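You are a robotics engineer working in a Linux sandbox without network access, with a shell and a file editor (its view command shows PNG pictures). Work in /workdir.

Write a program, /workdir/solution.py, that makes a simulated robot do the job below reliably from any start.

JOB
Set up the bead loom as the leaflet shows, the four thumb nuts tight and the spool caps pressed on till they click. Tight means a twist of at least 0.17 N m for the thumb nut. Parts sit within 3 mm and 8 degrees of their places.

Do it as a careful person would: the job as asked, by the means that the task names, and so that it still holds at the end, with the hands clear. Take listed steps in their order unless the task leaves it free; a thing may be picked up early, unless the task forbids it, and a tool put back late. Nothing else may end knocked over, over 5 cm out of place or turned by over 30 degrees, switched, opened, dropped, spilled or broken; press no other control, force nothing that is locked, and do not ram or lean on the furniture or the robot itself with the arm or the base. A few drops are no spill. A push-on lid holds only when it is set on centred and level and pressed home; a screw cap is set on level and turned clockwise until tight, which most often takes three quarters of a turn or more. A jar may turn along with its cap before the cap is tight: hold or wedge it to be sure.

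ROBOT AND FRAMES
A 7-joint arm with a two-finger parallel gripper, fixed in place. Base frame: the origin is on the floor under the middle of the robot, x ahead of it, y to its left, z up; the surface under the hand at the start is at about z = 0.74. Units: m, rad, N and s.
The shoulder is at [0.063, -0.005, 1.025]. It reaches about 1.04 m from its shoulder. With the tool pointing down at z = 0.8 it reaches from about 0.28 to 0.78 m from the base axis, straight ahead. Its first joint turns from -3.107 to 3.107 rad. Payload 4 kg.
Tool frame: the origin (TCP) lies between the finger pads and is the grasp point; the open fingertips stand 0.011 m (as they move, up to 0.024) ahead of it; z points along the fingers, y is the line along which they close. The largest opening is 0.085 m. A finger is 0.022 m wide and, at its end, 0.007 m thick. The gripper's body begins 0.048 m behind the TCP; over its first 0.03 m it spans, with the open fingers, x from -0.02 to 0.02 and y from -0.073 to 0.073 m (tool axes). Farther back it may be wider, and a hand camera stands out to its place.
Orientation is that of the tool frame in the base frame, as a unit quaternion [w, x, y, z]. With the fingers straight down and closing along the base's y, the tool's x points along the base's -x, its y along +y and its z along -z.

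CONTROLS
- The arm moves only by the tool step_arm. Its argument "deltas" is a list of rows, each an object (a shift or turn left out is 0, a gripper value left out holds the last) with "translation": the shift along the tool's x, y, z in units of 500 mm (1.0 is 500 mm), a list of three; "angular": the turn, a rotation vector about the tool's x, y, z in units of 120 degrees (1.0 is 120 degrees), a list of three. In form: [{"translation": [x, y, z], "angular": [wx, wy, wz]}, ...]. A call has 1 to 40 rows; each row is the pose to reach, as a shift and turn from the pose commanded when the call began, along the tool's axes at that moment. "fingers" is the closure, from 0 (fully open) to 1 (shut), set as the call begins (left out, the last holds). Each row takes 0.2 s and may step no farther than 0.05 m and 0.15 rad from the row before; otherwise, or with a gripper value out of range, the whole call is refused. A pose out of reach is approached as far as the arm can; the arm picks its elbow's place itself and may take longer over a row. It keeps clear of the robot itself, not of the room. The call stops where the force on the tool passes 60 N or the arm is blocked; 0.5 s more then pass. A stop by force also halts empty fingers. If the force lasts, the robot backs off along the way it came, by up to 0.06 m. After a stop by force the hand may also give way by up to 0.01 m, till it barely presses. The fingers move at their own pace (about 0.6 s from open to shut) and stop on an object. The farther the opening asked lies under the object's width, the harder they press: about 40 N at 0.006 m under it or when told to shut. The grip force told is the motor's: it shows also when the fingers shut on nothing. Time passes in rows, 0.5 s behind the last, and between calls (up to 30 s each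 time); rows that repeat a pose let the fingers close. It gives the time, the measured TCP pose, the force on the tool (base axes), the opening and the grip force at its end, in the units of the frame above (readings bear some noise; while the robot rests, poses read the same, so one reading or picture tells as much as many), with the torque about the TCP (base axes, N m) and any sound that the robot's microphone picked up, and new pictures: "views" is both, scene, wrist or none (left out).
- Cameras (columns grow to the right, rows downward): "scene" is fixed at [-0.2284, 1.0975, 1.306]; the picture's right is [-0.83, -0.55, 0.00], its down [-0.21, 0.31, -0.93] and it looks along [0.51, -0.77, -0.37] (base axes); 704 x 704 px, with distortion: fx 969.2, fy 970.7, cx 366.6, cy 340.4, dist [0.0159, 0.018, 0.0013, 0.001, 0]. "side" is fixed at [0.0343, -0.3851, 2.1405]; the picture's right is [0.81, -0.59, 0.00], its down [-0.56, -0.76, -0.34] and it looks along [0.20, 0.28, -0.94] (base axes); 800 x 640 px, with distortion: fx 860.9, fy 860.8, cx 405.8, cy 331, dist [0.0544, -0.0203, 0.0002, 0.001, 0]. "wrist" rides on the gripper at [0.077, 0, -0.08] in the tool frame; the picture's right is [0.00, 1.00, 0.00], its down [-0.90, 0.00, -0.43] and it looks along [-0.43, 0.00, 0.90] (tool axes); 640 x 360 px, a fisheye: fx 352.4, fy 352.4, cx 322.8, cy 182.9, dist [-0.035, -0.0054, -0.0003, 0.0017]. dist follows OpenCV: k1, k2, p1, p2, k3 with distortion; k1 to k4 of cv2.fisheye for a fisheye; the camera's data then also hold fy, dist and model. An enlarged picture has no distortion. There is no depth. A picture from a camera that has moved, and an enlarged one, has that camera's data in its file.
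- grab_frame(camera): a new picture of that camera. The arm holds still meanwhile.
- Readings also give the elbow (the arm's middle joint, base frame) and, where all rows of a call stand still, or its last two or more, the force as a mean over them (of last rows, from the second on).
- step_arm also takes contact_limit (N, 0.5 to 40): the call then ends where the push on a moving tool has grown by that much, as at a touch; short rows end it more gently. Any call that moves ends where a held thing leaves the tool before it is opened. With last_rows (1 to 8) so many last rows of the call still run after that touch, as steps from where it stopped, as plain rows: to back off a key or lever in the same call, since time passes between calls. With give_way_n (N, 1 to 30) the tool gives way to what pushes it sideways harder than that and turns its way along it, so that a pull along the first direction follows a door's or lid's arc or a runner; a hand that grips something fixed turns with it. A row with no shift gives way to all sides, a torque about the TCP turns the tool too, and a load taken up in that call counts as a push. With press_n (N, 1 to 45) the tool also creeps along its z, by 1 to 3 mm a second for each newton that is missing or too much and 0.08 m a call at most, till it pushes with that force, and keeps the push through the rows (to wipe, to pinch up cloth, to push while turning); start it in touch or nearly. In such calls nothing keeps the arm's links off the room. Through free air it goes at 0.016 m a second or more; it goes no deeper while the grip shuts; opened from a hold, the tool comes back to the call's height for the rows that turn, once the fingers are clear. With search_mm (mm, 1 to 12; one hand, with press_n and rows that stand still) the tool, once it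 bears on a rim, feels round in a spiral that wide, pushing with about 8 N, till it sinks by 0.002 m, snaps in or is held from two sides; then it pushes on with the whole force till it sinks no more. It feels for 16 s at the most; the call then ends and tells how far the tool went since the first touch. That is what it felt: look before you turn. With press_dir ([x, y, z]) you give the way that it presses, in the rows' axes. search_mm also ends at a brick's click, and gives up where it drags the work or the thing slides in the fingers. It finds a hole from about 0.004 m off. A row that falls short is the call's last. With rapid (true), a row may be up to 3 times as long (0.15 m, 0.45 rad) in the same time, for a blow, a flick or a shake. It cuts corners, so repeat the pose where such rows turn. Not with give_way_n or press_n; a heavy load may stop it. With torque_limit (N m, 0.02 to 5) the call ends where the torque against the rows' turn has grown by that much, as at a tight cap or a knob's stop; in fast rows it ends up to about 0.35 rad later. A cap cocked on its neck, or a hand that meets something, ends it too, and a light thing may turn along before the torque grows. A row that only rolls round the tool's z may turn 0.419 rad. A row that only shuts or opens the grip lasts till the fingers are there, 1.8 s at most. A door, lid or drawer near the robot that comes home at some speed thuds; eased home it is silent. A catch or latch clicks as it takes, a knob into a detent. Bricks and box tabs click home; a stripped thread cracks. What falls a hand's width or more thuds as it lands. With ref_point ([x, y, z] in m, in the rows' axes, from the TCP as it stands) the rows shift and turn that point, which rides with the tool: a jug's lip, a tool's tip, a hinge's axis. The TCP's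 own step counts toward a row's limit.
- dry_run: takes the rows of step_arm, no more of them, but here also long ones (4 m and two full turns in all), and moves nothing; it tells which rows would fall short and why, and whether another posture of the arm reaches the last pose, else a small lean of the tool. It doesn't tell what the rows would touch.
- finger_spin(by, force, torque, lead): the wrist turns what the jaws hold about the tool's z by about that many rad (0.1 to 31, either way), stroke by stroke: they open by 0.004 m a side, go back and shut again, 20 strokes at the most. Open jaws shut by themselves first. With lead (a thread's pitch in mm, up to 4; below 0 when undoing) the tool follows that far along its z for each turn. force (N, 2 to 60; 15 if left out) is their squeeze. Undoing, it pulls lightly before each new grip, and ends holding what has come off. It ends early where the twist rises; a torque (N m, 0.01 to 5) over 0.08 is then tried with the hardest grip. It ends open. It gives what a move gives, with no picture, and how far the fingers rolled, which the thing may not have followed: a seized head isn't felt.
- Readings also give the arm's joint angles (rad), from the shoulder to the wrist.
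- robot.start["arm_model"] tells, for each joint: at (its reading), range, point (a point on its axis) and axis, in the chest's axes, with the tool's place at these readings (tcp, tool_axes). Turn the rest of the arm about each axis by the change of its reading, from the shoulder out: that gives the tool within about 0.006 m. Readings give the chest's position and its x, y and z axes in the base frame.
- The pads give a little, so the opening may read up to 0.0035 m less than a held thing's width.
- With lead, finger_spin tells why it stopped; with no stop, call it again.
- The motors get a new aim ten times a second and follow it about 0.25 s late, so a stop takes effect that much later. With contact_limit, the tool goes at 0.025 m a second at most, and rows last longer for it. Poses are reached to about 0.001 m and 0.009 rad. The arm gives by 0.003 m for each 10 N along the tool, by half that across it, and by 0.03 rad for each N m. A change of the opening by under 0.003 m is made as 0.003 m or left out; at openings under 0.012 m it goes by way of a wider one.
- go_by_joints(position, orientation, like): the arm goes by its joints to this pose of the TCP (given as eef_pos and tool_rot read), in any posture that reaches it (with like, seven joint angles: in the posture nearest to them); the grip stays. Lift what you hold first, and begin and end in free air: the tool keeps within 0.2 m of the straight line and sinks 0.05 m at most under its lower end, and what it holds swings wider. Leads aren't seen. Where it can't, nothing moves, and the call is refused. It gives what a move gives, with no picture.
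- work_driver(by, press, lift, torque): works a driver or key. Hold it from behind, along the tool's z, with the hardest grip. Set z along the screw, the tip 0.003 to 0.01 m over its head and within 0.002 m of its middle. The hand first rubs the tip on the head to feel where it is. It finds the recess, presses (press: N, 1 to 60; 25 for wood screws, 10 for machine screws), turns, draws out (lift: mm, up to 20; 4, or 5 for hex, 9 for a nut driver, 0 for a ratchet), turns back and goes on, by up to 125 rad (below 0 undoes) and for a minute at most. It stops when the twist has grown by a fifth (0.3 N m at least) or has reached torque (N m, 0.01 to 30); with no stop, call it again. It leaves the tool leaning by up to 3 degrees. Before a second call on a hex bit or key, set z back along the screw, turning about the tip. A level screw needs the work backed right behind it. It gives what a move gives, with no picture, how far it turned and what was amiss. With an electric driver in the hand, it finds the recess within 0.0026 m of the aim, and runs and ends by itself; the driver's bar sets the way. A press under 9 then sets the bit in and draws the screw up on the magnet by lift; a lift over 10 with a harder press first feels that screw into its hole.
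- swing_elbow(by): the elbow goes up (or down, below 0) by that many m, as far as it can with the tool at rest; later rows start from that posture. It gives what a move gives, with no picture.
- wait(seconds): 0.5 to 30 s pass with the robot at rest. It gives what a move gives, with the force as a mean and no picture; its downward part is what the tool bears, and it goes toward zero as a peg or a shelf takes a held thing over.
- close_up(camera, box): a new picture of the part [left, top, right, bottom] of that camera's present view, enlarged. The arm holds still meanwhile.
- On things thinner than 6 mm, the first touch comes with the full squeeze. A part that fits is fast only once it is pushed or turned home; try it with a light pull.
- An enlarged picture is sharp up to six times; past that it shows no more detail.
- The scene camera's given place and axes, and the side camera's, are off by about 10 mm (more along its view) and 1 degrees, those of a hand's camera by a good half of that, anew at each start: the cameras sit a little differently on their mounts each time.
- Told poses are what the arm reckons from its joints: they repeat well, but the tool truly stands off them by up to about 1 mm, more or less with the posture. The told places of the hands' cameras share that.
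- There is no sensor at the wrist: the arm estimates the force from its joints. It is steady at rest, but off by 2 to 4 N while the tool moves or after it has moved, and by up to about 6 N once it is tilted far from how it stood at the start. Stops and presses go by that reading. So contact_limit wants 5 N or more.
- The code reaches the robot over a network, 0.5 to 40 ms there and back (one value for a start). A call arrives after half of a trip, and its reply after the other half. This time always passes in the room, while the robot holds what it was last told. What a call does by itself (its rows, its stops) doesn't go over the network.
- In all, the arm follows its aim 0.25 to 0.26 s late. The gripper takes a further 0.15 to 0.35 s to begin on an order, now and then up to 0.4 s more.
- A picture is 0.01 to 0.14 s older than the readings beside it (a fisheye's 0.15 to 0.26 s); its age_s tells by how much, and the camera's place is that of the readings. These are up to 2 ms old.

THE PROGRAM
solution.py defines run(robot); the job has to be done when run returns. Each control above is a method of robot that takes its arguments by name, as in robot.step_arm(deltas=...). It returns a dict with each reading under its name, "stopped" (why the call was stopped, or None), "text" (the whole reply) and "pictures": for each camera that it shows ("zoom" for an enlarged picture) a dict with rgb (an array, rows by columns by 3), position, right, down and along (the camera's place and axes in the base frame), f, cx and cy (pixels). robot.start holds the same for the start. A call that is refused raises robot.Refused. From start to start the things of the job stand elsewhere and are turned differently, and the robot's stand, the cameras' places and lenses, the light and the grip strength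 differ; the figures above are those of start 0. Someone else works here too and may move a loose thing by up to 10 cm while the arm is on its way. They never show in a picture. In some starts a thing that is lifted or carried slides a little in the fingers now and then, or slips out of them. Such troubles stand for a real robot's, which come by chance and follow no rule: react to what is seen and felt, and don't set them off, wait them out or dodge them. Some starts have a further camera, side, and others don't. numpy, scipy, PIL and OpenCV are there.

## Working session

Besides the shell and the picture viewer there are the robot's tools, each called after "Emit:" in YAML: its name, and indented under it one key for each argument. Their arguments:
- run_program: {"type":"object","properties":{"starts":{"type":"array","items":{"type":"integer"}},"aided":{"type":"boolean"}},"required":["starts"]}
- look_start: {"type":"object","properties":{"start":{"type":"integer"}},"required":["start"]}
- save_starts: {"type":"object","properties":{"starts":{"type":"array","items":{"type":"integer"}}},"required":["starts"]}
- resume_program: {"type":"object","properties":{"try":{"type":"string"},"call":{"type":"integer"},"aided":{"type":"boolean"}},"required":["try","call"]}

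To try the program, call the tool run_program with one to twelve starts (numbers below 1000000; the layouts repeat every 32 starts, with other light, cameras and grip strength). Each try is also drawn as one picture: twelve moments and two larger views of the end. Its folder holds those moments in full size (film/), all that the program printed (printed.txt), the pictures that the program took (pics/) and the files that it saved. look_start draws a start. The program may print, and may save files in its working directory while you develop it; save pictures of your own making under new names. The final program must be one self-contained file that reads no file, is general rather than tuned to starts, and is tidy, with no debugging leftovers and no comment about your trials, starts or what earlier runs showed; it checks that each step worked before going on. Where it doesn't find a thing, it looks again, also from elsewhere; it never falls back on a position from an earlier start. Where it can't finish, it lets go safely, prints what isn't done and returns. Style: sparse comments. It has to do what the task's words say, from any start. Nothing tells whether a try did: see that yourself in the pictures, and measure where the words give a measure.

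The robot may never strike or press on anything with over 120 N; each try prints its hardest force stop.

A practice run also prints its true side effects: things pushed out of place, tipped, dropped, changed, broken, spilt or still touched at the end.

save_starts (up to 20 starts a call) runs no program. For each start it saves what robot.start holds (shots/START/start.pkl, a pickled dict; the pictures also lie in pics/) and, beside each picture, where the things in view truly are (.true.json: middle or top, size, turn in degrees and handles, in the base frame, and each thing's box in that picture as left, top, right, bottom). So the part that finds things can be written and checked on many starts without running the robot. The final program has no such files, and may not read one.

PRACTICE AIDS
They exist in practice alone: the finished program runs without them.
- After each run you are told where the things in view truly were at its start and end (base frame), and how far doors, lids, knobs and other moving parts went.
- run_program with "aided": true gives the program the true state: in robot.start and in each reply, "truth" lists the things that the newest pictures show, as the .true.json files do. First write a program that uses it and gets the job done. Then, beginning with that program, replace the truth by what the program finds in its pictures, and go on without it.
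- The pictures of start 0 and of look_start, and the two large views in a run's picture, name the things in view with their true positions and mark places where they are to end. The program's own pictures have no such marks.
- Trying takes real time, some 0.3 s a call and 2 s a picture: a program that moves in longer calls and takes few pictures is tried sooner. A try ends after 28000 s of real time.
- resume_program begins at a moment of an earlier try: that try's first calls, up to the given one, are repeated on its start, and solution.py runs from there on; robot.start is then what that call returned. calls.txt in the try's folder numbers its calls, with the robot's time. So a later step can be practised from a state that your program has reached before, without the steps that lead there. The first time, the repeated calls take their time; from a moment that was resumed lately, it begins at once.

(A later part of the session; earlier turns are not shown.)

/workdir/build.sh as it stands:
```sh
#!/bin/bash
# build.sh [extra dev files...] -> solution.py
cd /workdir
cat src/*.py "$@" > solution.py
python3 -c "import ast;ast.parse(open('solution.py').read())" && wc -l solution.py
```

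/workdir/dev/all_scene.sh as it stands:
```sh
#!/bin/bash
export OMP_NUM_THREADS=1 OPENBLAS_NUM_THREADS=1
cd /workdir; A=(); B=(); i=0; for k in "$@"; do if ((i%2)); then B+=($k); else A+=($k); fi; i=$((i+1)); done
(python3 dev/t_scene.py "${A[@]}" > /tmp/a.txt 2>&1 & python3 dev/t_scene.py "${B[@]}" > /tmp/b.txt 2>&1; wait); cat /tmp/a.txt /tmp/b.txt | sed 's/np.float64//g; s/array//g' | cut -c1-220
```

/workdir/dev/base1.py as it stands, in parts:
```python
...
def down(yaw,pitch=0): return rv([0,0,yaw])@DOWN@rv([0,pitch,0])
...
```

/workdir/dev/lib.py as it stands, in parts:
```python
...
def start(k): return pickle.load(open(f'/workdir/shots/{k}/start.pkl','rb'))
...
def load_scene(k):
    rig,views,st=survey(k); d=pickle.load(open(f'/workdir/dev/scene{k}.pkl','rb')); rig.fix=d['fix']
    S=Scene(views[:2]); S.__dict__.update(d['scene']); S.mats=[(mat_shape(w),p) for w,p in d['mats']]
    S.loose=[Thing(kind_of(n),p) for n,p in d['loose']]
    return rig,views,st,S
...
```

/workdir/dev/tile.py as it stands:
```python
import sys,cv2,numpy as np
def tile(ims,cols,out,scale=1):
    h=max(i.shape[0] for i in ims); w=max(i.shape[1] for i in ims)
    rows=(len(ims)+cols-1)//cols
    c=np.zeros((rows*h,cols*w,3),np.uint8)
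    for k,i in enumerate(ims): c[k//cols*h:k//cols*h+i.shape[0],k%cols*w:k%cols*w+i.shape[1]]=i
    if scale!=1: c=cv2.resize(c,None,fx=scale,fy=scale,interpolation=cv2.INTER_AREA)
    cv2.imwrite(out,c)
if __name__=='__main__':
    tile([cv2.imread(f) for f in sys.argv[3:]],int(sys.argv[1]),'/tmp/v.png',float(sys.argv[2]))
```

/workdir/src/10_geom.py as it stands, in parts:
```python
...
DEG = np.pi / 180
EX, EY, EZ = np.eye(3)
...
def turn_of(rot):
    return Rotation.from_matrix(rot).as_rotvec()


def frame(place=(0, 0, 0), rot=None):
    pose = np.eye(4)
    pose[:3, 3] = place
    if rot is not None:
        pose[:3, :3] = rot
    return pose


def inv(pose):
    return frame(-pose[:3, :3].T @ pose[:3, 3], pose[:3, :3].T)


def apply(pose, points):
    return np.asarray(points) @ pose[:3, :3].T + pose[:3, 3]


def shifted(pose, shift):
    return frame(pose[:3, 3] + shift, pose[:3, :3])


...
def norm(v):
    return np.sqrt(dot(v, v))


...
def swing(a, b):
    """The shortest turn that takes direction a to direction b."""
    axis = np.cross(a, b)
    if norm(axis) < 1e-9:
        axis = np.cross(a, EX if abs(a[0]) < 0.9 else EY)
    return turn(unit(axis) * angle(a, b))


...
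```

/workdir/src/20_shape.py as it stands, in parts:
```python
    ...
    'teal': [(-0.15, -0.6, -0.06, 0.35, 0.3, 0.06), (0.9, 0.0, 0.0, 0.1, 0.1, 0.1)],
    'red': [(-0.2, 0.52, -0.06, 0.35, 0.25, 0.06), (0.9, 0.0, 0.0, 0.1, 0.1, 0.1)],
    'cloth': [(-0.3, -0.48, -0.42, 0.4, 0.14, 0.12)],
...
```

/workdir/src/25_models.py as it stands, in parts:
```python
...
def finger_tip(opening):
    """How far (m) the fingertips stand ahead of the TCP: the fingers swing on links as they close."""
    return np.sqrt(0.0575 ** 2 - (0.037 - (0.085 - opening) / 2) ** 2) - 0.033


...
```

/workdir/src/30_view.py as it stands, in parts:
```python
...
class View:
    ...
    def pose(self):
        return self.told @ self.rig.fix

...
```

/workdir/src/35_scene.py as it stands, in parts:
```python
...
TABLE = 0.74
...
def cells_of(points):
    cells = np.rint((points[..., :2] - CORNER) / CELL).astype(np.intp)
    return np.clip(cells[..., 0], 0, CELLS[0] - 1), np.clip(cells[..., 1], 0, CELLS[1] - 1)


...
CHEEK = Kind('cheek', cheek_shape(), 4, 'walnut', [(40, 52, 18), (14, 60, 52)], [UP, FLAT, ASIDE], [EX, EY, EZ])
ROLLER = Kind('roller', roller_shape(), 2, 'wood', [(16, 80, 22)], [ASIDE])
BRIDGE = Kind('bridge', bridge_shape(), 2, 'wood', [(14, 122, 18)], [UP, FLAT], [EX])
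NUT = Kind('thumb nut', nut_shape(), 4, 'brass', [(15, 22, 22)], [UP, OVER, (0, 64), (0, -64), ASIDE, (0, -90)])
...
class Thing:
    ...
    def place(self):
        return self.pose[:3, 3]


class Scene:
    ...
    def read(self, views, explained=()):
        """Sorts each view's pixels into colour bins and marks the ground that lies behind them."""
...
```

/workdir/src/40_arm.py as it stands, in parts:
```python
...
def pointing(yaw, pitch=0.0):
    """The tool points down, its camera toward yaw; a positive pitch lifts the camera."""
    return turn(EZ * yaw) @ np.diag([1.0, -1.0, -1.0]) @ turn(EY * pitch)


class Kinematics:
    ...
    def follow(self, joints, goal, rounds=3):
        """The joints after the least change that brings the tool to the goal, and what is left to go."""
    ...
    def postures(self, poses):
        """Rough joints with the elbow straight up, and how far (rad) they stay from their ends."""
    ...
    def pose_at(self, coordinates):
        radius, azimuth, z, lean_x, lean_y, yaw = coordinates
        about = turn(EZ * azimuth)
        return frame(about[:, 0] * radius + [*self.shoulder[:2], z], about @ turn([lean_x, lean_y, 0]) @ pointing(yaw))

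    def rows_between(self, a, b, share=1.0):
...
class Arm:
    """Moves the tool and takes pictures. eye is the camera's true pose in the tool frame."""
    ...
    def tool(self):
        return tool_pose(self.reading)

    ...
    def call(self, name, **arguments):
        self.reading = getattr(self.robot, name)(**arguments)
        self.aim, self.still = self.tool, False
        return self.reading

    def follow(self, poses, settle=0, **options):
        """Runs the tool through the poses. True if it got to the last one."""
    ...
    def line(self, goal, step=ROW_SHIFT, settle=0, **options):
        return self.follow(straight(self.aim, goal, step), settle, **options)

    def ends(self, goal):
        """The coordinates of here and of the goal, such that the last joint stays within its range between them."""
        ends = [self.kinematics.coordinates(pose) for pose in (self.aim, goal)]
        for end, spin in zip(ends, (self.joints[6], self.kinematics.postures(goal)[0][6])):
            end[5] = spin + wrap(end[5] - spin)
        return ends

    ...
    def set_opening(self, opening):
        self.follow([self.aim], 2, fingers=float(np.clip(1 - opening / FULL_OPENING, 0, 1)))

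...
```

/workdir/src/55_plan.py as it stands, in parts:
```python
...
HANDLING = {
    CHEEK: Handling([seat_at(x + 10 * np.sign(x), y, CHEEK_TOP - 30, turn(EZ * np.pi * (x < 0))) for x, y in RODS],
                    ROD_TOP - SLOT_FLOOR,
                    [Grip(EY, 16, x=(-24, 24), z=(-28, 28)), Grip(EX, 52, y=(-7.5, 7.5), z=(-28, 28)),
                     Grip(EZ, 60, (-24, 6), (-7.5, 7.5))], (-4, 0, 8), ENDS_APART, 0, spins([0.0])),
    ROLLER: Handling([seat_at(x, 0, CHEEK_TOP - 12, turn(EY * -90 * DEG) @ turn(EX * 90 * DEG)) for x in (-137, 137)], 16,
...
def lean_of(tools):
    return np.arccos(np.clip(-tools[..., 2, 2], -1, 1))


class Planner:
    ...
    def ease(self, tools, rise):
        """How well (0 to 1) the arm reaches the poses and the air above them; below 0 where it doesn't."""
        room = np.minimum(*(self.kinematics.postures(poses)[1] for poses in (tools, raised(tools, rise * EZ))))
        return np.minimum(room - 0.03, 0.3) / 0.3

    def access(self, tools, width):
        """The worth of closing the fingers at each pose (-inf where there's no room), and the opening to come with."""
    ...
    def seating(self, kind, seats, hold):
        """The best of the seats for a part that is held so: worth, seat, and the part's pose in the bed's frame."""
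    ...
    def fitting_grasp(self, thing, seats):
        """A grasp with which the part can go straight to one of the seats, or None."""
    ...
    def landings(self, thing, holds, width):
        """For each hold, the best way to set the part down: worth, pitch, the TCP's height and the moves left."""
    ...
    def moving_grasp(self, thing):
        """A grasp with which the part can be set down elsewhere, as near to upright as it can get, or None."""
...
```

```bash
cd /workdir && python3 - <<'E'
s=open('src/20_shape.py').read()
s=s.replace("'red': [(-0.2, 0.52, -0.06, 0.35, 0.25, 0.06), ","'red': [(-0.2, 0.52, -0.06, 0.35, 0.25, 0.06), (-0.6, 1.05, 0.0, 0.4, 0.25, 0.12), ")
open('src/20_shape.py','w').write(s)
E
cat > dev/t_plan.py <<'E'
exec(open('/workdir/dev/lib.py').read())
import time
def tilt(p): return round(np.arccos(np.clip(p[2,2],-1,1))/DEG)
def rested(thing,pose):
    h=HANDLING[thing.kind]; d=-pose[2,:3]; side=max((s for s,_ in h.rests),key=lambda s:s@d)
    R=swing(pose[:3,:3]@side,-EZ)@pose[:3,:3]; p=pose[:3,3].copy(); p[2]=TABLE+S.floor[cells_of(p)]-(thing.shape.rims@R.T)[:,2].min()
    return frame(p,R)
for k in map(int,sys.argv[1:]):
    rig,views,st,S=load_scene(k); del views; K=Kinematics(start(k)); rnd=np.random.default_rng(0); out=[]; t0=time.time()
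    for kind,h in HANDLING.items():
        seats=list(h.seats); moves=0
        while seats:
            things=[t for t in S.loose if t.kind is kind]
            if not things: out.append('NONE '+kind.name); break
            pl={id(t):Planner(K,S,rnd,t) for t in things}
            gs=[(pl[id(t)].fitting_grasp(t,seats),t) for t in things]; gs=[g for g in gs if g[0]]
            if gs:
                g,t=max(gs,key=lambda g:g[0].worth); _,seat,pose=pl[id(t)].seating(kind,seats,g.hold)
                if g.opening-g.width<.01: out.append('tight%s%.0f'%(kind.name.split()[-1],(g.opening-g.width)*1e3))
                seats=[s for s in seats if s is not seat]; S.loose.remove(t); S.fitted.append((kind,pose)); continue
            gs=[(pl[id(t)].moving_grasp(t),t) for t in things]; gs=[g for g in gs if g[0]]; moves+=1
            if not gs or moves>6:
                out.append('STUCK %s %s seats %s'%(kind.name,[(t.place.round(3).tolist(),tilt(t.pose)) for t in things],[(S.bed@s)[:2,3].round(2).tolist() for s in seats])); [S.loose.remove(t) for t in things]; break
            g,t=max(gs,key=lambda g:g[0].worth); new=g.down@inv(g.hold); r=rested(t,new)
            out.append('%s %d>%d(%d) l%d/%d d%.1f c%.0f'%(kind.name.split()[-1],tilt(t.pose),tilt(r),tilt(new),lean_of(g.pose@g.hold)/DEG,lean_of(g.down)/DEG,(apply(new,t.shape.rims)[:,2].min()-TABLE-S.floor[cells_of(new[:3,3])])*1e3,(g.opening-g.width)*1e3))
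            t.pose=r
    print(k,round(time.time()-t0),'; '.join(out),flush=True)
E
sed 's/t_scene.py/$SCRIPT/g' dev/all_scene.sh > dev/all.sh; chmod +x dev/all.sh; sed -i 's/cut -c1-220/cut -c1-700/' dev/all.sh
OMP_NUM_THREADS=1 timeout 500 python3 dev/t_plan.py 0 4 5
```

```text
0 18 cheek 90>90(90) l5/5 d0.2 c12; cheek 90>0(0) l46/43 d0.2 c12; cheek 89>90(90) l3/1 d0.2 c12; cheek 90>0(0) l41/48 d0.2 c12; nut 64>0(0) l24/39 d0.2 c12; spool 90>0(0) l46/43 d0.2 c12
4 18 cheek 0>0(0) l14/14 d0.2 c12; cheek 0>0(0) l20/20 d0.2 c12; cheek 0>0(0) l32/32 d0.2 c12; nut 64>0(9) l6/49 d0.2 c12; nut 64>0(9) l1/53 d0.2 c12; spool 90>0(0) l37/52 d0.2 c12; cap 180>90(100) l58/21 d0.4 c12; cap 90>0(20) l12/57 d0.2 c12
5 19 cheek 0>0(0) l16/16 d0.2 c12; cheek 0>0(0) l23/23 d0.2 c12; cheek 0>0(0) l23/23 d0.2 c12; cheek 0>0(0) l32/32 d0.2 c12; bridge 0>0(0) l13/13 d0.2 c12; nut 65>0(9) l0/55 d0.2 c12; nut 180>90(108) l37/34 d1.1 c12; nut 90>0(9) l37/43 d0.2 c12; cap 0>0(0) l4/4 d0.2 c12
```

```bash
cd /workdir && SCRIPT=t_plan.py timeout 570 dev/all.sh 1 2 3 $(seq 6 31) | sed 's/ d0.2//g; s/ c12//g'
```

```text
1 9 cheek 0>0(0) l24/23
3 12 cheek 0>0(0) l27/27; cheek 90>90(90) l31/31; cheek 90>0(0) l42/47; tin 25>0(0) l11/35
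7 14 cheek 0>0(0) l27/27; cheek 90>90(90) l5/5; cheek 90>0(0) l45/44; spool 90>0(0) l43/46; cap 90>0(20) l15/54
9 10 spool 90>0(0) l43/47
11 12 cheek 0>0(0) l15/15; spool 90>180(180) l40/49; cap 1>0(0) l2/2
13 16 cheek 0>0(0) l29/29; cheek 90>90(90) l0/0; cheek 90>0(0) l45/44; cheek 90>90(90) l15/15; cheek 90>0(0) l35/54
15 12 cheek 0>0(0) l19/19; bridge 4>0(0) l15/14; cap 180>90(100) l60/19 d1.0; cap 90>0(20) l11/58; tin 23>0(0) l1/20
17 12 cheek 0>0(0) l11/11; cheek 90>0(0) l30/59; spool 90>180(180) l48/41
19 16 cheek 90>90(90) l1/1; cheek 90>0(0) l41/48; cheek 89>90(90) l14/14; cheek 90>0(0) l41/48; nut 180>90(99) l44/36; nut 90>0(9) l30/50
21 10 cheek 0>0(0) l14/14; cap 180>90(110) l57/12; cap 90>0(20) l10/59
23 16 cheek 89>90(90) l1/1; cheek 90>0(0) l44/45; cheek 89>90(90) l7/6; cheek 90>0(0) l45/44; nut 180>90(108) l12/59; nut 90>0(9) l37/43
25 11 cheek 90>90(90) l15/15; cheek 90>0(0) l35/54; nut 65>0(0) l26/38
27 13 cheek 0>0(0) l16/16; cheek 0>0(0) l25/25; cheek 0>0(0) l44/44; cap 90>0(20) l14/55; tin 3>0(0) l7/9
29 9 spool 2>0(0) l12/10
31 21 cheek 0>0(0) l1/1; cheek 0>0(0) l0/0; cheek 0>0(0) l0/0; cheek 0>0(0) l2/2; cheek 0>0(0) l0/0; cheek 0>0(0) l1/1; STUCK cheek [([0.493, 0.427, 0.779], 0)] seats [[0.27, 0.08]]; spool 90>180(180) l42/46; cap 1>0(0) l20/20 d0.3
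2 12 cheek 0>0(0) l11/11; spool 90>0(0) l45/44; cap 180>90(100) l60/19 d0.3; cap 90>0(20) l12/57
6 12 spool 90>0(0) l43/46; cap 89>0(20) l9/59; tin 22>0(0) l4/26
8 14 cheek 91>90(90) l0/10; cheek 90>0(0) l46/43; spool 90>180(180) l45/44; cap 90>0(20) l10/59; tin 20>0(0) l7/27
10 12 tightcheek8; cheek 90>90(90) l7/7; cheek 90>0(0) l45/44; spool 2>0(0) l15/13; tin 18>0(0) l2/20
12 15 cheek 0>0(0) l26/26; cheek 90>0(0) l36/52; spool 90>180(180) l41/48; spool 90>180(180) l42/48; cap 90>0(20) l29/40 d4.0
14 12 cheek 0>0(0) l18/18; cheek 90>90(90) l12/12; cheek 90>0(0) l46/43
16 16 cheek 90>90(90) l0/0; cheek 90>0(0) l45/44; cheek 89>90(90) l2/1; cheek 90>0(0) l41/48; spool 91>0(0) l44/46
18 10 spool 90>0(0) l43/46; cap 90>0(20) l11/58 d0.4
20 11 cheek 0>0(0) l30/30; spool 90>180(180) l39/50; cap 90>0(20) l10/59
22 11 tightcheek8; cheek 90>90(90) l0/0; cheek 90>0(0) l44/45; spool 90>180(180) l45/44
24 24 cheek 0>0(0) l4/4; cheek 0>0(0) l0/0; cheek 0>0(0) l1/1; cheek 0>0(0) l1/1; cheek 0>0(0) l2/2; cheek 0>0(0) l3/3; STUCK cheek [([0.344, 0.446, 0.77], 0)] seats [[0.27, -0.07]]; spool 90>180(180) l47/42; cap 180>90(110) l49/20; cap 90>0(20) l14/55
26 14 cheek 0>0(0) l12/12; cheek 0>0(0) l22/21; STUCK bridge [([0.688, -0.452, 0.754], 2)] seats [[0.59, -0.19]]; nut 68>0(9) l1/57; spool 90>0(0) l42/47; tin 23>0(0) l0/23
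28 8 
30 13 cheek 0>0(0) l11/11; cheek 94>0(0) l43/51; spool 90>0(0) l41/48
```

```bash
cd /workdir && cat > dev/x_near.py <<'E'


def run(robot):
    arm = Arm(robot); K = arm.kinematics
    arm.line(shifted(arm.aim, EZ * 0.05))
    for yaw in (0, 90, 150, -90):
        arm.follow(K.rows_between(*arm.ends(frame([0.36, -0.07, 1.0], pointing(yaw * DEG)))), 1)
        for z in (0.80, 0.90):
            poses = [frame([x, -0.07, z], pointing(yaw * DEG)) for x in np.arange(0.33, 0.205, -0.01)]
            steps = [inv(arm.aim) @ p for p in poses]
            r = robot.dry_run(deltas=[dict(translation=(s[:3, 3] / 0.5).tolist(), angular=(turn_of(s[:3, :3]) / (120 * DEG)).tolist()) for s in steps])
            print(yaw, z, r['text'][:330].replace('\n', ' '))
    arm.follow(K.rows_between(*arm.ends(frame([0.62, -0.07, 1.0], pointing(0)))), 1)
    arm.follow(K.rows_between(*arm.ends(frame([0.42, -0.58, 0.95], pointing(-0.9)))), 1)
    for w in (0.0, 0.026):
        arm.set_opening(w); arm.line(frame([0.42, -0.58, 0.775], pointing(-0.9)), settle=3)
        print('open', arm.opening, 'tip', finger_tip(arm.opening))
        for z in (0.768, 0.766, 0.765, 0.764, 0.763, 0.762, 0.761, 0.760):
            arm.line(frame([0.42, -0.58, z], pointing(-0.9)), settle=3)
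            print('  ', z, round(arm.tool[2, 3], 4), arm.force, arm.reading.get('mean force'))
        arm.line(frame([0.42, -0.58, 0.79], pointing(-0.9)), settle=1)
    ok = arm.line(frame([0.42, -0.58, 0.75], pointing(-0.9)), 0.004, contact_limit=6); print(ok, arm.reading['text'])
    arm.line(frame([0.42, -0.58, 0.85], pointing(-0.9)), settle=1)
    print(arm.joints); print(arm.call('swing_elbow', by=0.2)['text'])
E
./build.sh dev/x_near.py
cat > /tmp/d.py <<'E'
exec(open('/workdir/dev/lib.py').read())
rig,views,st,S=load_scene(26); K=Kinematics(start(26)); t=min(S.loose,key=lambda t:norm(t.place[:2]-[.688,-.452])); P=Planner(K,S,np.random.default_rng(0),t)
print(t.pose.round(3))
for g in HANDLING[BRIDGE].grips:
    poses,holds,w=P.holds(t,g,12000); L=P.landings(t,holds,g.width); T=poses@holds; a,o=P.access(T,g.width); e=P.ease(T,.07)
    print(len(w),np.isfinite(L[:,0]).sum(),np.isfinite(a).sum(),(e>0).sum(),np.percentile(lean_of(T)/DEG,[0,50,100]))
E
python3 /tmp/d.py
```

```text
1536 solution.py
[[ 0.806 -0.591 -0.02   0.688]
 [ 0.591  0.806  0.033 -0.452]
 [-0.003 -0.039  0.999  0.754]
 [ 0.     0.     0.     1.   ]]
4922 4421 0 0 [ 2.21873309 13.0850763  55.29280931]Traceback (most recent call last):
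  File "/tmp/d.py", line 6, in <module>
    print(len(w),np.isfinite(L[:,0]).sum(),np.isfinite(a).sum(),(e>0).sum(),np.percentile(lean_of(T)/DEG,[0,50,100]))
                                                                            ~~~~~~~~~~~~~^^^^^^^^^^^^^^^^^^^^^^^^^^^
    return _quantile_unchecked(
        a, q, axis, out, overwrite_input, method, keepdims, weights)
    return _ureduce(a,
                    func=_quantile_ureduce_func,
    ...<5 lines>...
                    overwrite_input=overwrite_input,
                    method=method)
    r = func(a, **kwargs)
    result = _quantile(arr,
                       quantiles=q,
    ...<2 lines>...
                       out=out,
                       weights=wgt)
    slices_having_nans = np.isnan(arr[-1, ...])
                                  ~~~^^^^^^^^^
IndexError: index -1 is out of bounds for axis 0 with size 0
```

Emit:
run_program:
  starts: [24]

```text
start 24: the program ran to its end; ended at 62 s after 43 calls; force stops 0; side effects: none; picture: runs/011_start24/film.png
truly, at the start (base frame, m): loom bed middle [0.404, -0.058, 0.791], turned -155.0 degrees; loom cheek middle [0.441, 0.286, 0.779], turned -87.0 degrees; loom cheek middle [0.499, 0.289, 0.779], turned 93.0 degrees; loom cheek middle [0.356, 0.333, 0.779], turned 146.0 degrees; loom cheek middle [0.517, 0.163, 0.779], turned -11.0 degrees; warp roller middle [0.422, 0.165, 0.76], turned -9.0 degrees; spring bridge middle [0.535, -0.384, 0.757], turned -173.0 degrees; black thread spool middle [0.326, -0.482, 0.765], turned 34.0 degrees; teal seed bead tin middle [0.25, 0.194, 0.76], turned 173.0 degrees; warp roller middle [0.33, 0.235, 0.76], turned -177.0 degrees; spring bridge middle [0.456, -0.384, 0.757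], turned -133.0 degrees; white thread spool middle [0.289, -0.281, 0.753], turned 10.0 degrees; red seed bead tin middle [0.268, 0.319, 0.76], turned -115.0 degrees; thumb nut middle [0.459, -0.3, 0.757], turned 20.0 degrees; thumb nut middle [0.371, -0.393, 0.757], turned 15.0 degrees; thumb nut middle [0.464, -0.243, 0.748], turned -21.0 degrees
truly, at the end (base frame, m): loom bed middle [0.404, -0.058, 0.791], turned -155.0 degrees; loom cheek middle [0.441, 0.286, 0.779], turned -87.0 degrees; loom cheek middle [0.499, 0.289, 0.779], turned 93.0 degrees; loom cheek middle [0.356, 0.333, 0.779], turned 146.0 degrees; loom cheek middle [0.517, 0.163, 0.779], turned -11.0 degrees; warp roller middle [0.422, 0.165, 0.76], turned -9.0 degrees; spring bridge middle [0.535, -0.384, 0.757], turned -173.0 degrees; black thread spool middle [0.326, -0.482, 0.765], turned 34.0 degrees; teal seed bead tin middle [0.25, 0.194, 0.76], turned 173.0 degrees; warp roller middle [0.33, 0.235, 0.76], turned -177.0 degrees; spring bridge middle [0.456, -0.384, 0.757], turned -133.0 degrees; white thread spool middle [0.289, -0.281, 0.753], turned 10.0 degrees; red seed bead tin middle [0.268, 0.319, 0.76], turned -115.0 degrees; thumb nut middle [0.459, -0.3, 0.757], turned 20.0 degrees; thumb nut middle [0.371, -0.393, 0.757], turned 15.0 degrees; thumb nut middle [0.464, -0.243, 0.748], turned -21.0 degrees
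row 7, 8, 9, 10, 11, 12, 13 (row 7: joint 4 at its end (1 is at the shoulder); short by 0.004 m and 0.0 rad; no clear posture reaches the last pose from here; it does with the tool turned by [-0.07, 0.244, 0.0] rad about the base axes)
150 0.9 every row is in reach
-90 0.8 would fall short: row 7, 8, 9, 10, 11, 12, 13 (row 7: joint 4 at its end (1 is at the shoulder); short by 0.008 m and 0.0 rad; no clear posture reaches the last pose from here; it does with the tool turned by [0.0, 0.262, 0.0] rad about the base axes)
-90 0.9 every row is in reach
open 0.0 tip 0.02423635208501674
   0.768 0.7685 [0.2 0.6 1.4] [0.16, 0.47, 1.33]
   0.766 0.7667 [1.2 0.5 1.8] [1.19, 0.47, 1.68]
   0.765 0.7657 [1.2 0.  1.5] [1.24, 0.02, 1.56]
   0.764 0.7647 [1.3 0.2 0.7] [1.34, 0.16, 0.7]
   0.763 0.7637 [ 1.2 -0.3  0.9] [1.23, -0.3, 0.85]
   0.762 0.7637 [1.  0.1 2.9] [0.96, 0.18, 2.57]
   0.761 0.7637 [0.7 0.6 4.3] [0.7, 0.61, 4.25]
   0.76 0.7637 [0.4 1.2 5.7] [0.33, 1.18, 5.61]
open 0.026 tip 0.0240087712549569
   0.768 0.7685 [-0.5 -0.5  1.3] [-0.45, -0.48, 1.16]
   0.766 0.7668 [-0.5 -0.3  0.5] [-0.57, -0.26, 0.49]
   0.765 0.765 [-0.1 -0.1  0.4] [0.01, -0.08, 0.24]
   0.764 0.7639 [0.5 0.6 1. ] [0.37, 0.36, 0.8]
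   0.763 0.7635 [0.5 0.1 1.9] [0.47, 0.23, 1.62]
   0.762 0.7634 [0.3 0.5 3.4] [0.19, 0.56, 3.07]
   0.761 0.7634 [-0.1  1.1  4.8] [-0.1, 1.07, 4.73]
   0.76 0.7634 [-0.4  1.6  6.2] [-0.45, 1.65, 6.14]
False t: 59.9
eef_pos: [0.4201, -0.5806, 0.7637]
tool_rot: [0.001, 0.901, -0.434, 0.0]
contact_force: [1.0, -0.9, 1.6]
wrist_torque: [0.32, 0.22, 0.03]
opening: 0.026
finger_force: 0.3
joint angles: [-0.949, 1.182, 0.213, 0.759, -0.209, 1.216, 0.206]
elbow: [0.282, -0.32, 1.1831]
joints allow a turn about the tool's z of: [3.491, -3.142]
chest position: [-0.0, 0.0001, 1.0249]
chest axes: [[1.0, 0.0, 0.0], [0.0, 1.0, 0.0], [0.0, 0.0, 1.0]]
stopped in row 10: the force on the tool changed by as much as was asked; the commanded pose now lies on the row's line, as far along as the tool got
[-0.953  1.089  0.22   0.679 -0.195  1.386  0.192]
t: 62.0
eef_pos: [0.4199, -0.5795, 0.8501]
tool_rot: [0.001, 0.901, -0.434, 0.0]
contact_force: [0.6, -0.4, 1.5]
wrist_torque: [0.06, 0.13, 0.12]
opening: 0.026
finger_force: 0.1
joint angles: [-0.953, 1.089, 0.22, 0.677, -0.195, 1.386, 0.192]
elbow: [0.272, -0.308, 1.218]
out of reach, approached as far as the arm can: row 1
chest position: [-0.0, 0.0001, 1.0249]
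chest axes: [[1.0, 0.0, 0.0], [0.0, 1.0, 0.0], [0.0, 0.0, 1.0]]
```

```bash
cd /workdir && head -7 runs/011_start24/printed.txt | cut -c1-200; cat > /tmp/d.py <<'E'
exec(open('/workdir/dev/lib.py').read())
K=Kinematics(start(24)); print(K.limits.round(2).tolist(),K.shoulder,K.upper,K.fore,K.hand)
for z in (.8,.82,.9):
    print(z,[(round(x,2),K.postures(frame([x,-.07,z],pointing(0)))[0][3].round(2)) for x in (.29,.28,.27,.26,.25,.22)])
for k in (24,31):
    rig,views,st,S=load_scene(k); K=Kinematics(start(k))
    for kind in (CHEEK,ROLLER,BRIDGE,NUT):
        h=HANDLING[kind]
        T=min((S.bed@s@h.grasp for s in h.seats),key=lambda T:norm(T[:2,3])); print(k,kind.name,T[:3,3].round(3),K.postures(T)[0].round(2))
rig,views,st,S=load_scene(26); K=Kinematics(start(26))
for l in (0,10,15,20,25,30):
    T=K.pose_at([.772,-.626,.772,0,-l*DEG,0]); print(l,T[:3,3].round(3),K.postures(T)[0].round(2),K.postures(shifted(T,.07*EZ))[1].round(2))
E
python3 /tmp/d.py | sed 's/np.float64//g'
```

```text
0 0.8 would fall short: row 7, 8, 9, 10, 11, 12, 13 (row 7: joint 4 at its end (1 is at the shoulder); short by 0.008 m and 0.0 rad; no clear posture reaches the last pose from here; it does with the 
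0 0.9 every row is in reach
90 0.8 would fall short: row 7, 8, 9, 10, 11, 12, 13 (row 7: joint 4 at its end (1 is at the shoulder); short by 0.008 m and 0.0 rad; no clear posture reaches the last pose from here; it does with the
90 0.9 every row is in reach
150 0.8 would fall short: row 7, 8, 9, 10, 11, 12, 13 (row 7: joint 4 at its end (1 is at the shoulder); short by 0.004 m and 0.0 rad; no clear posture reaches the last pose from here; it does with th
150 0.9 every row is in reach
-90 0.8 would fall short: row 7, 8, 9, 10, 11, 12, 13 (row 7: joint 4 at its end (1 is at the shoulder); short by 0.008 m and 0.0 rad; no clear posture reaches the last pose from here; it does with th
[[-3.02, 3.02], [-2.17, 2.17], [-3.02, 3.02], [0.06, 2.5], [-3.02, 3.02], [-2.01, 2.01], [-3.02, 3.02]] [6.0000e-02 1.2400e-04 1.0249e+00] 0.42076447391477334 0.31447259593649807 0.3096000179659943
0.8 [(0.29, (2.49)), (0.28, (2.52)), (0.27, (2.55)), (0.26, (2.58)), (0.25, (2.61)), (0.22, (2.69))]
0.82 [(0.29, (2.47)), (0.28, (2.5)), (0.27, (2.53)), (0.26, (2.55)), (0.25, (2.58)), (0.22, (2.66))]
0.9 [(0.29, (2.34)), (0.28, (2.36)), (0.27, (2.39)), (0.26, (2.41)), (0.25, (2.43)), (0.22, (2.5))]
24 cheek [ 0.273 -0.065  0.821] [-0.29  0.29  0.    2.52  0.01  0.33  0.72]
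24 roller [ 0.28  -0.117  0.825] [-0.49  0.31  0.    2.44  0.01  0.39  2.49]
24 bridge [ 0.299 -0.107  0.846] [-0.42  0.26  0.    2.37  0.    0.5   2.42]
24 thumb nut [ 0.278 -0.062  0.861] [-0.27  0.16  0.    2.45  0.    0.54  0.71]
31 cheek [0.27  0.086 0.822] [0.39 0.29 0.   2.51 0.01 0.34 0.38]
31 roller [0.294 0.04  0.826] [ 0.17  0.29  0.    2.47  0.01  0.37 -0.97]
31 bridge [0.309 0.055 0.847] [ 0.22  0.25  0.    2.39  0.01  0.5  -1.02]
31 thumb nut [0.274 0.091 0.862] [ 0.4   0.17  0.    2.43  0.    0.55 -2.77]
0 [ 0.686 -0.452  0.772] [-0.63  1.5   0.    0.   -0.    1.64  0.  ] -0.18
10 [ 0.686 -0.452  0.772] [-0.63  1.32  0.    0.41 -0.    1.23 -0.  ] -0.02
15 [ 0.686 -0.452  0.772] [-0.63  1.21  0.    0.69 -0.    0.98 -0.  ] 0.19
20 [ 0.686 -0.452  0.772] [-0.63  1.14  0.    0.88 -0.    0.77  0.  ] 0.32
25 [ 0.686 -0.452  0.772] [-0.63  1.09  0.    1.03 -0.    0.58  0.  ] 0.42
30 [ 0.686 -0.452  0.772] [-0.63  1.06  0.    1.16 -0.    0.4  -0.  ] 0.5
```

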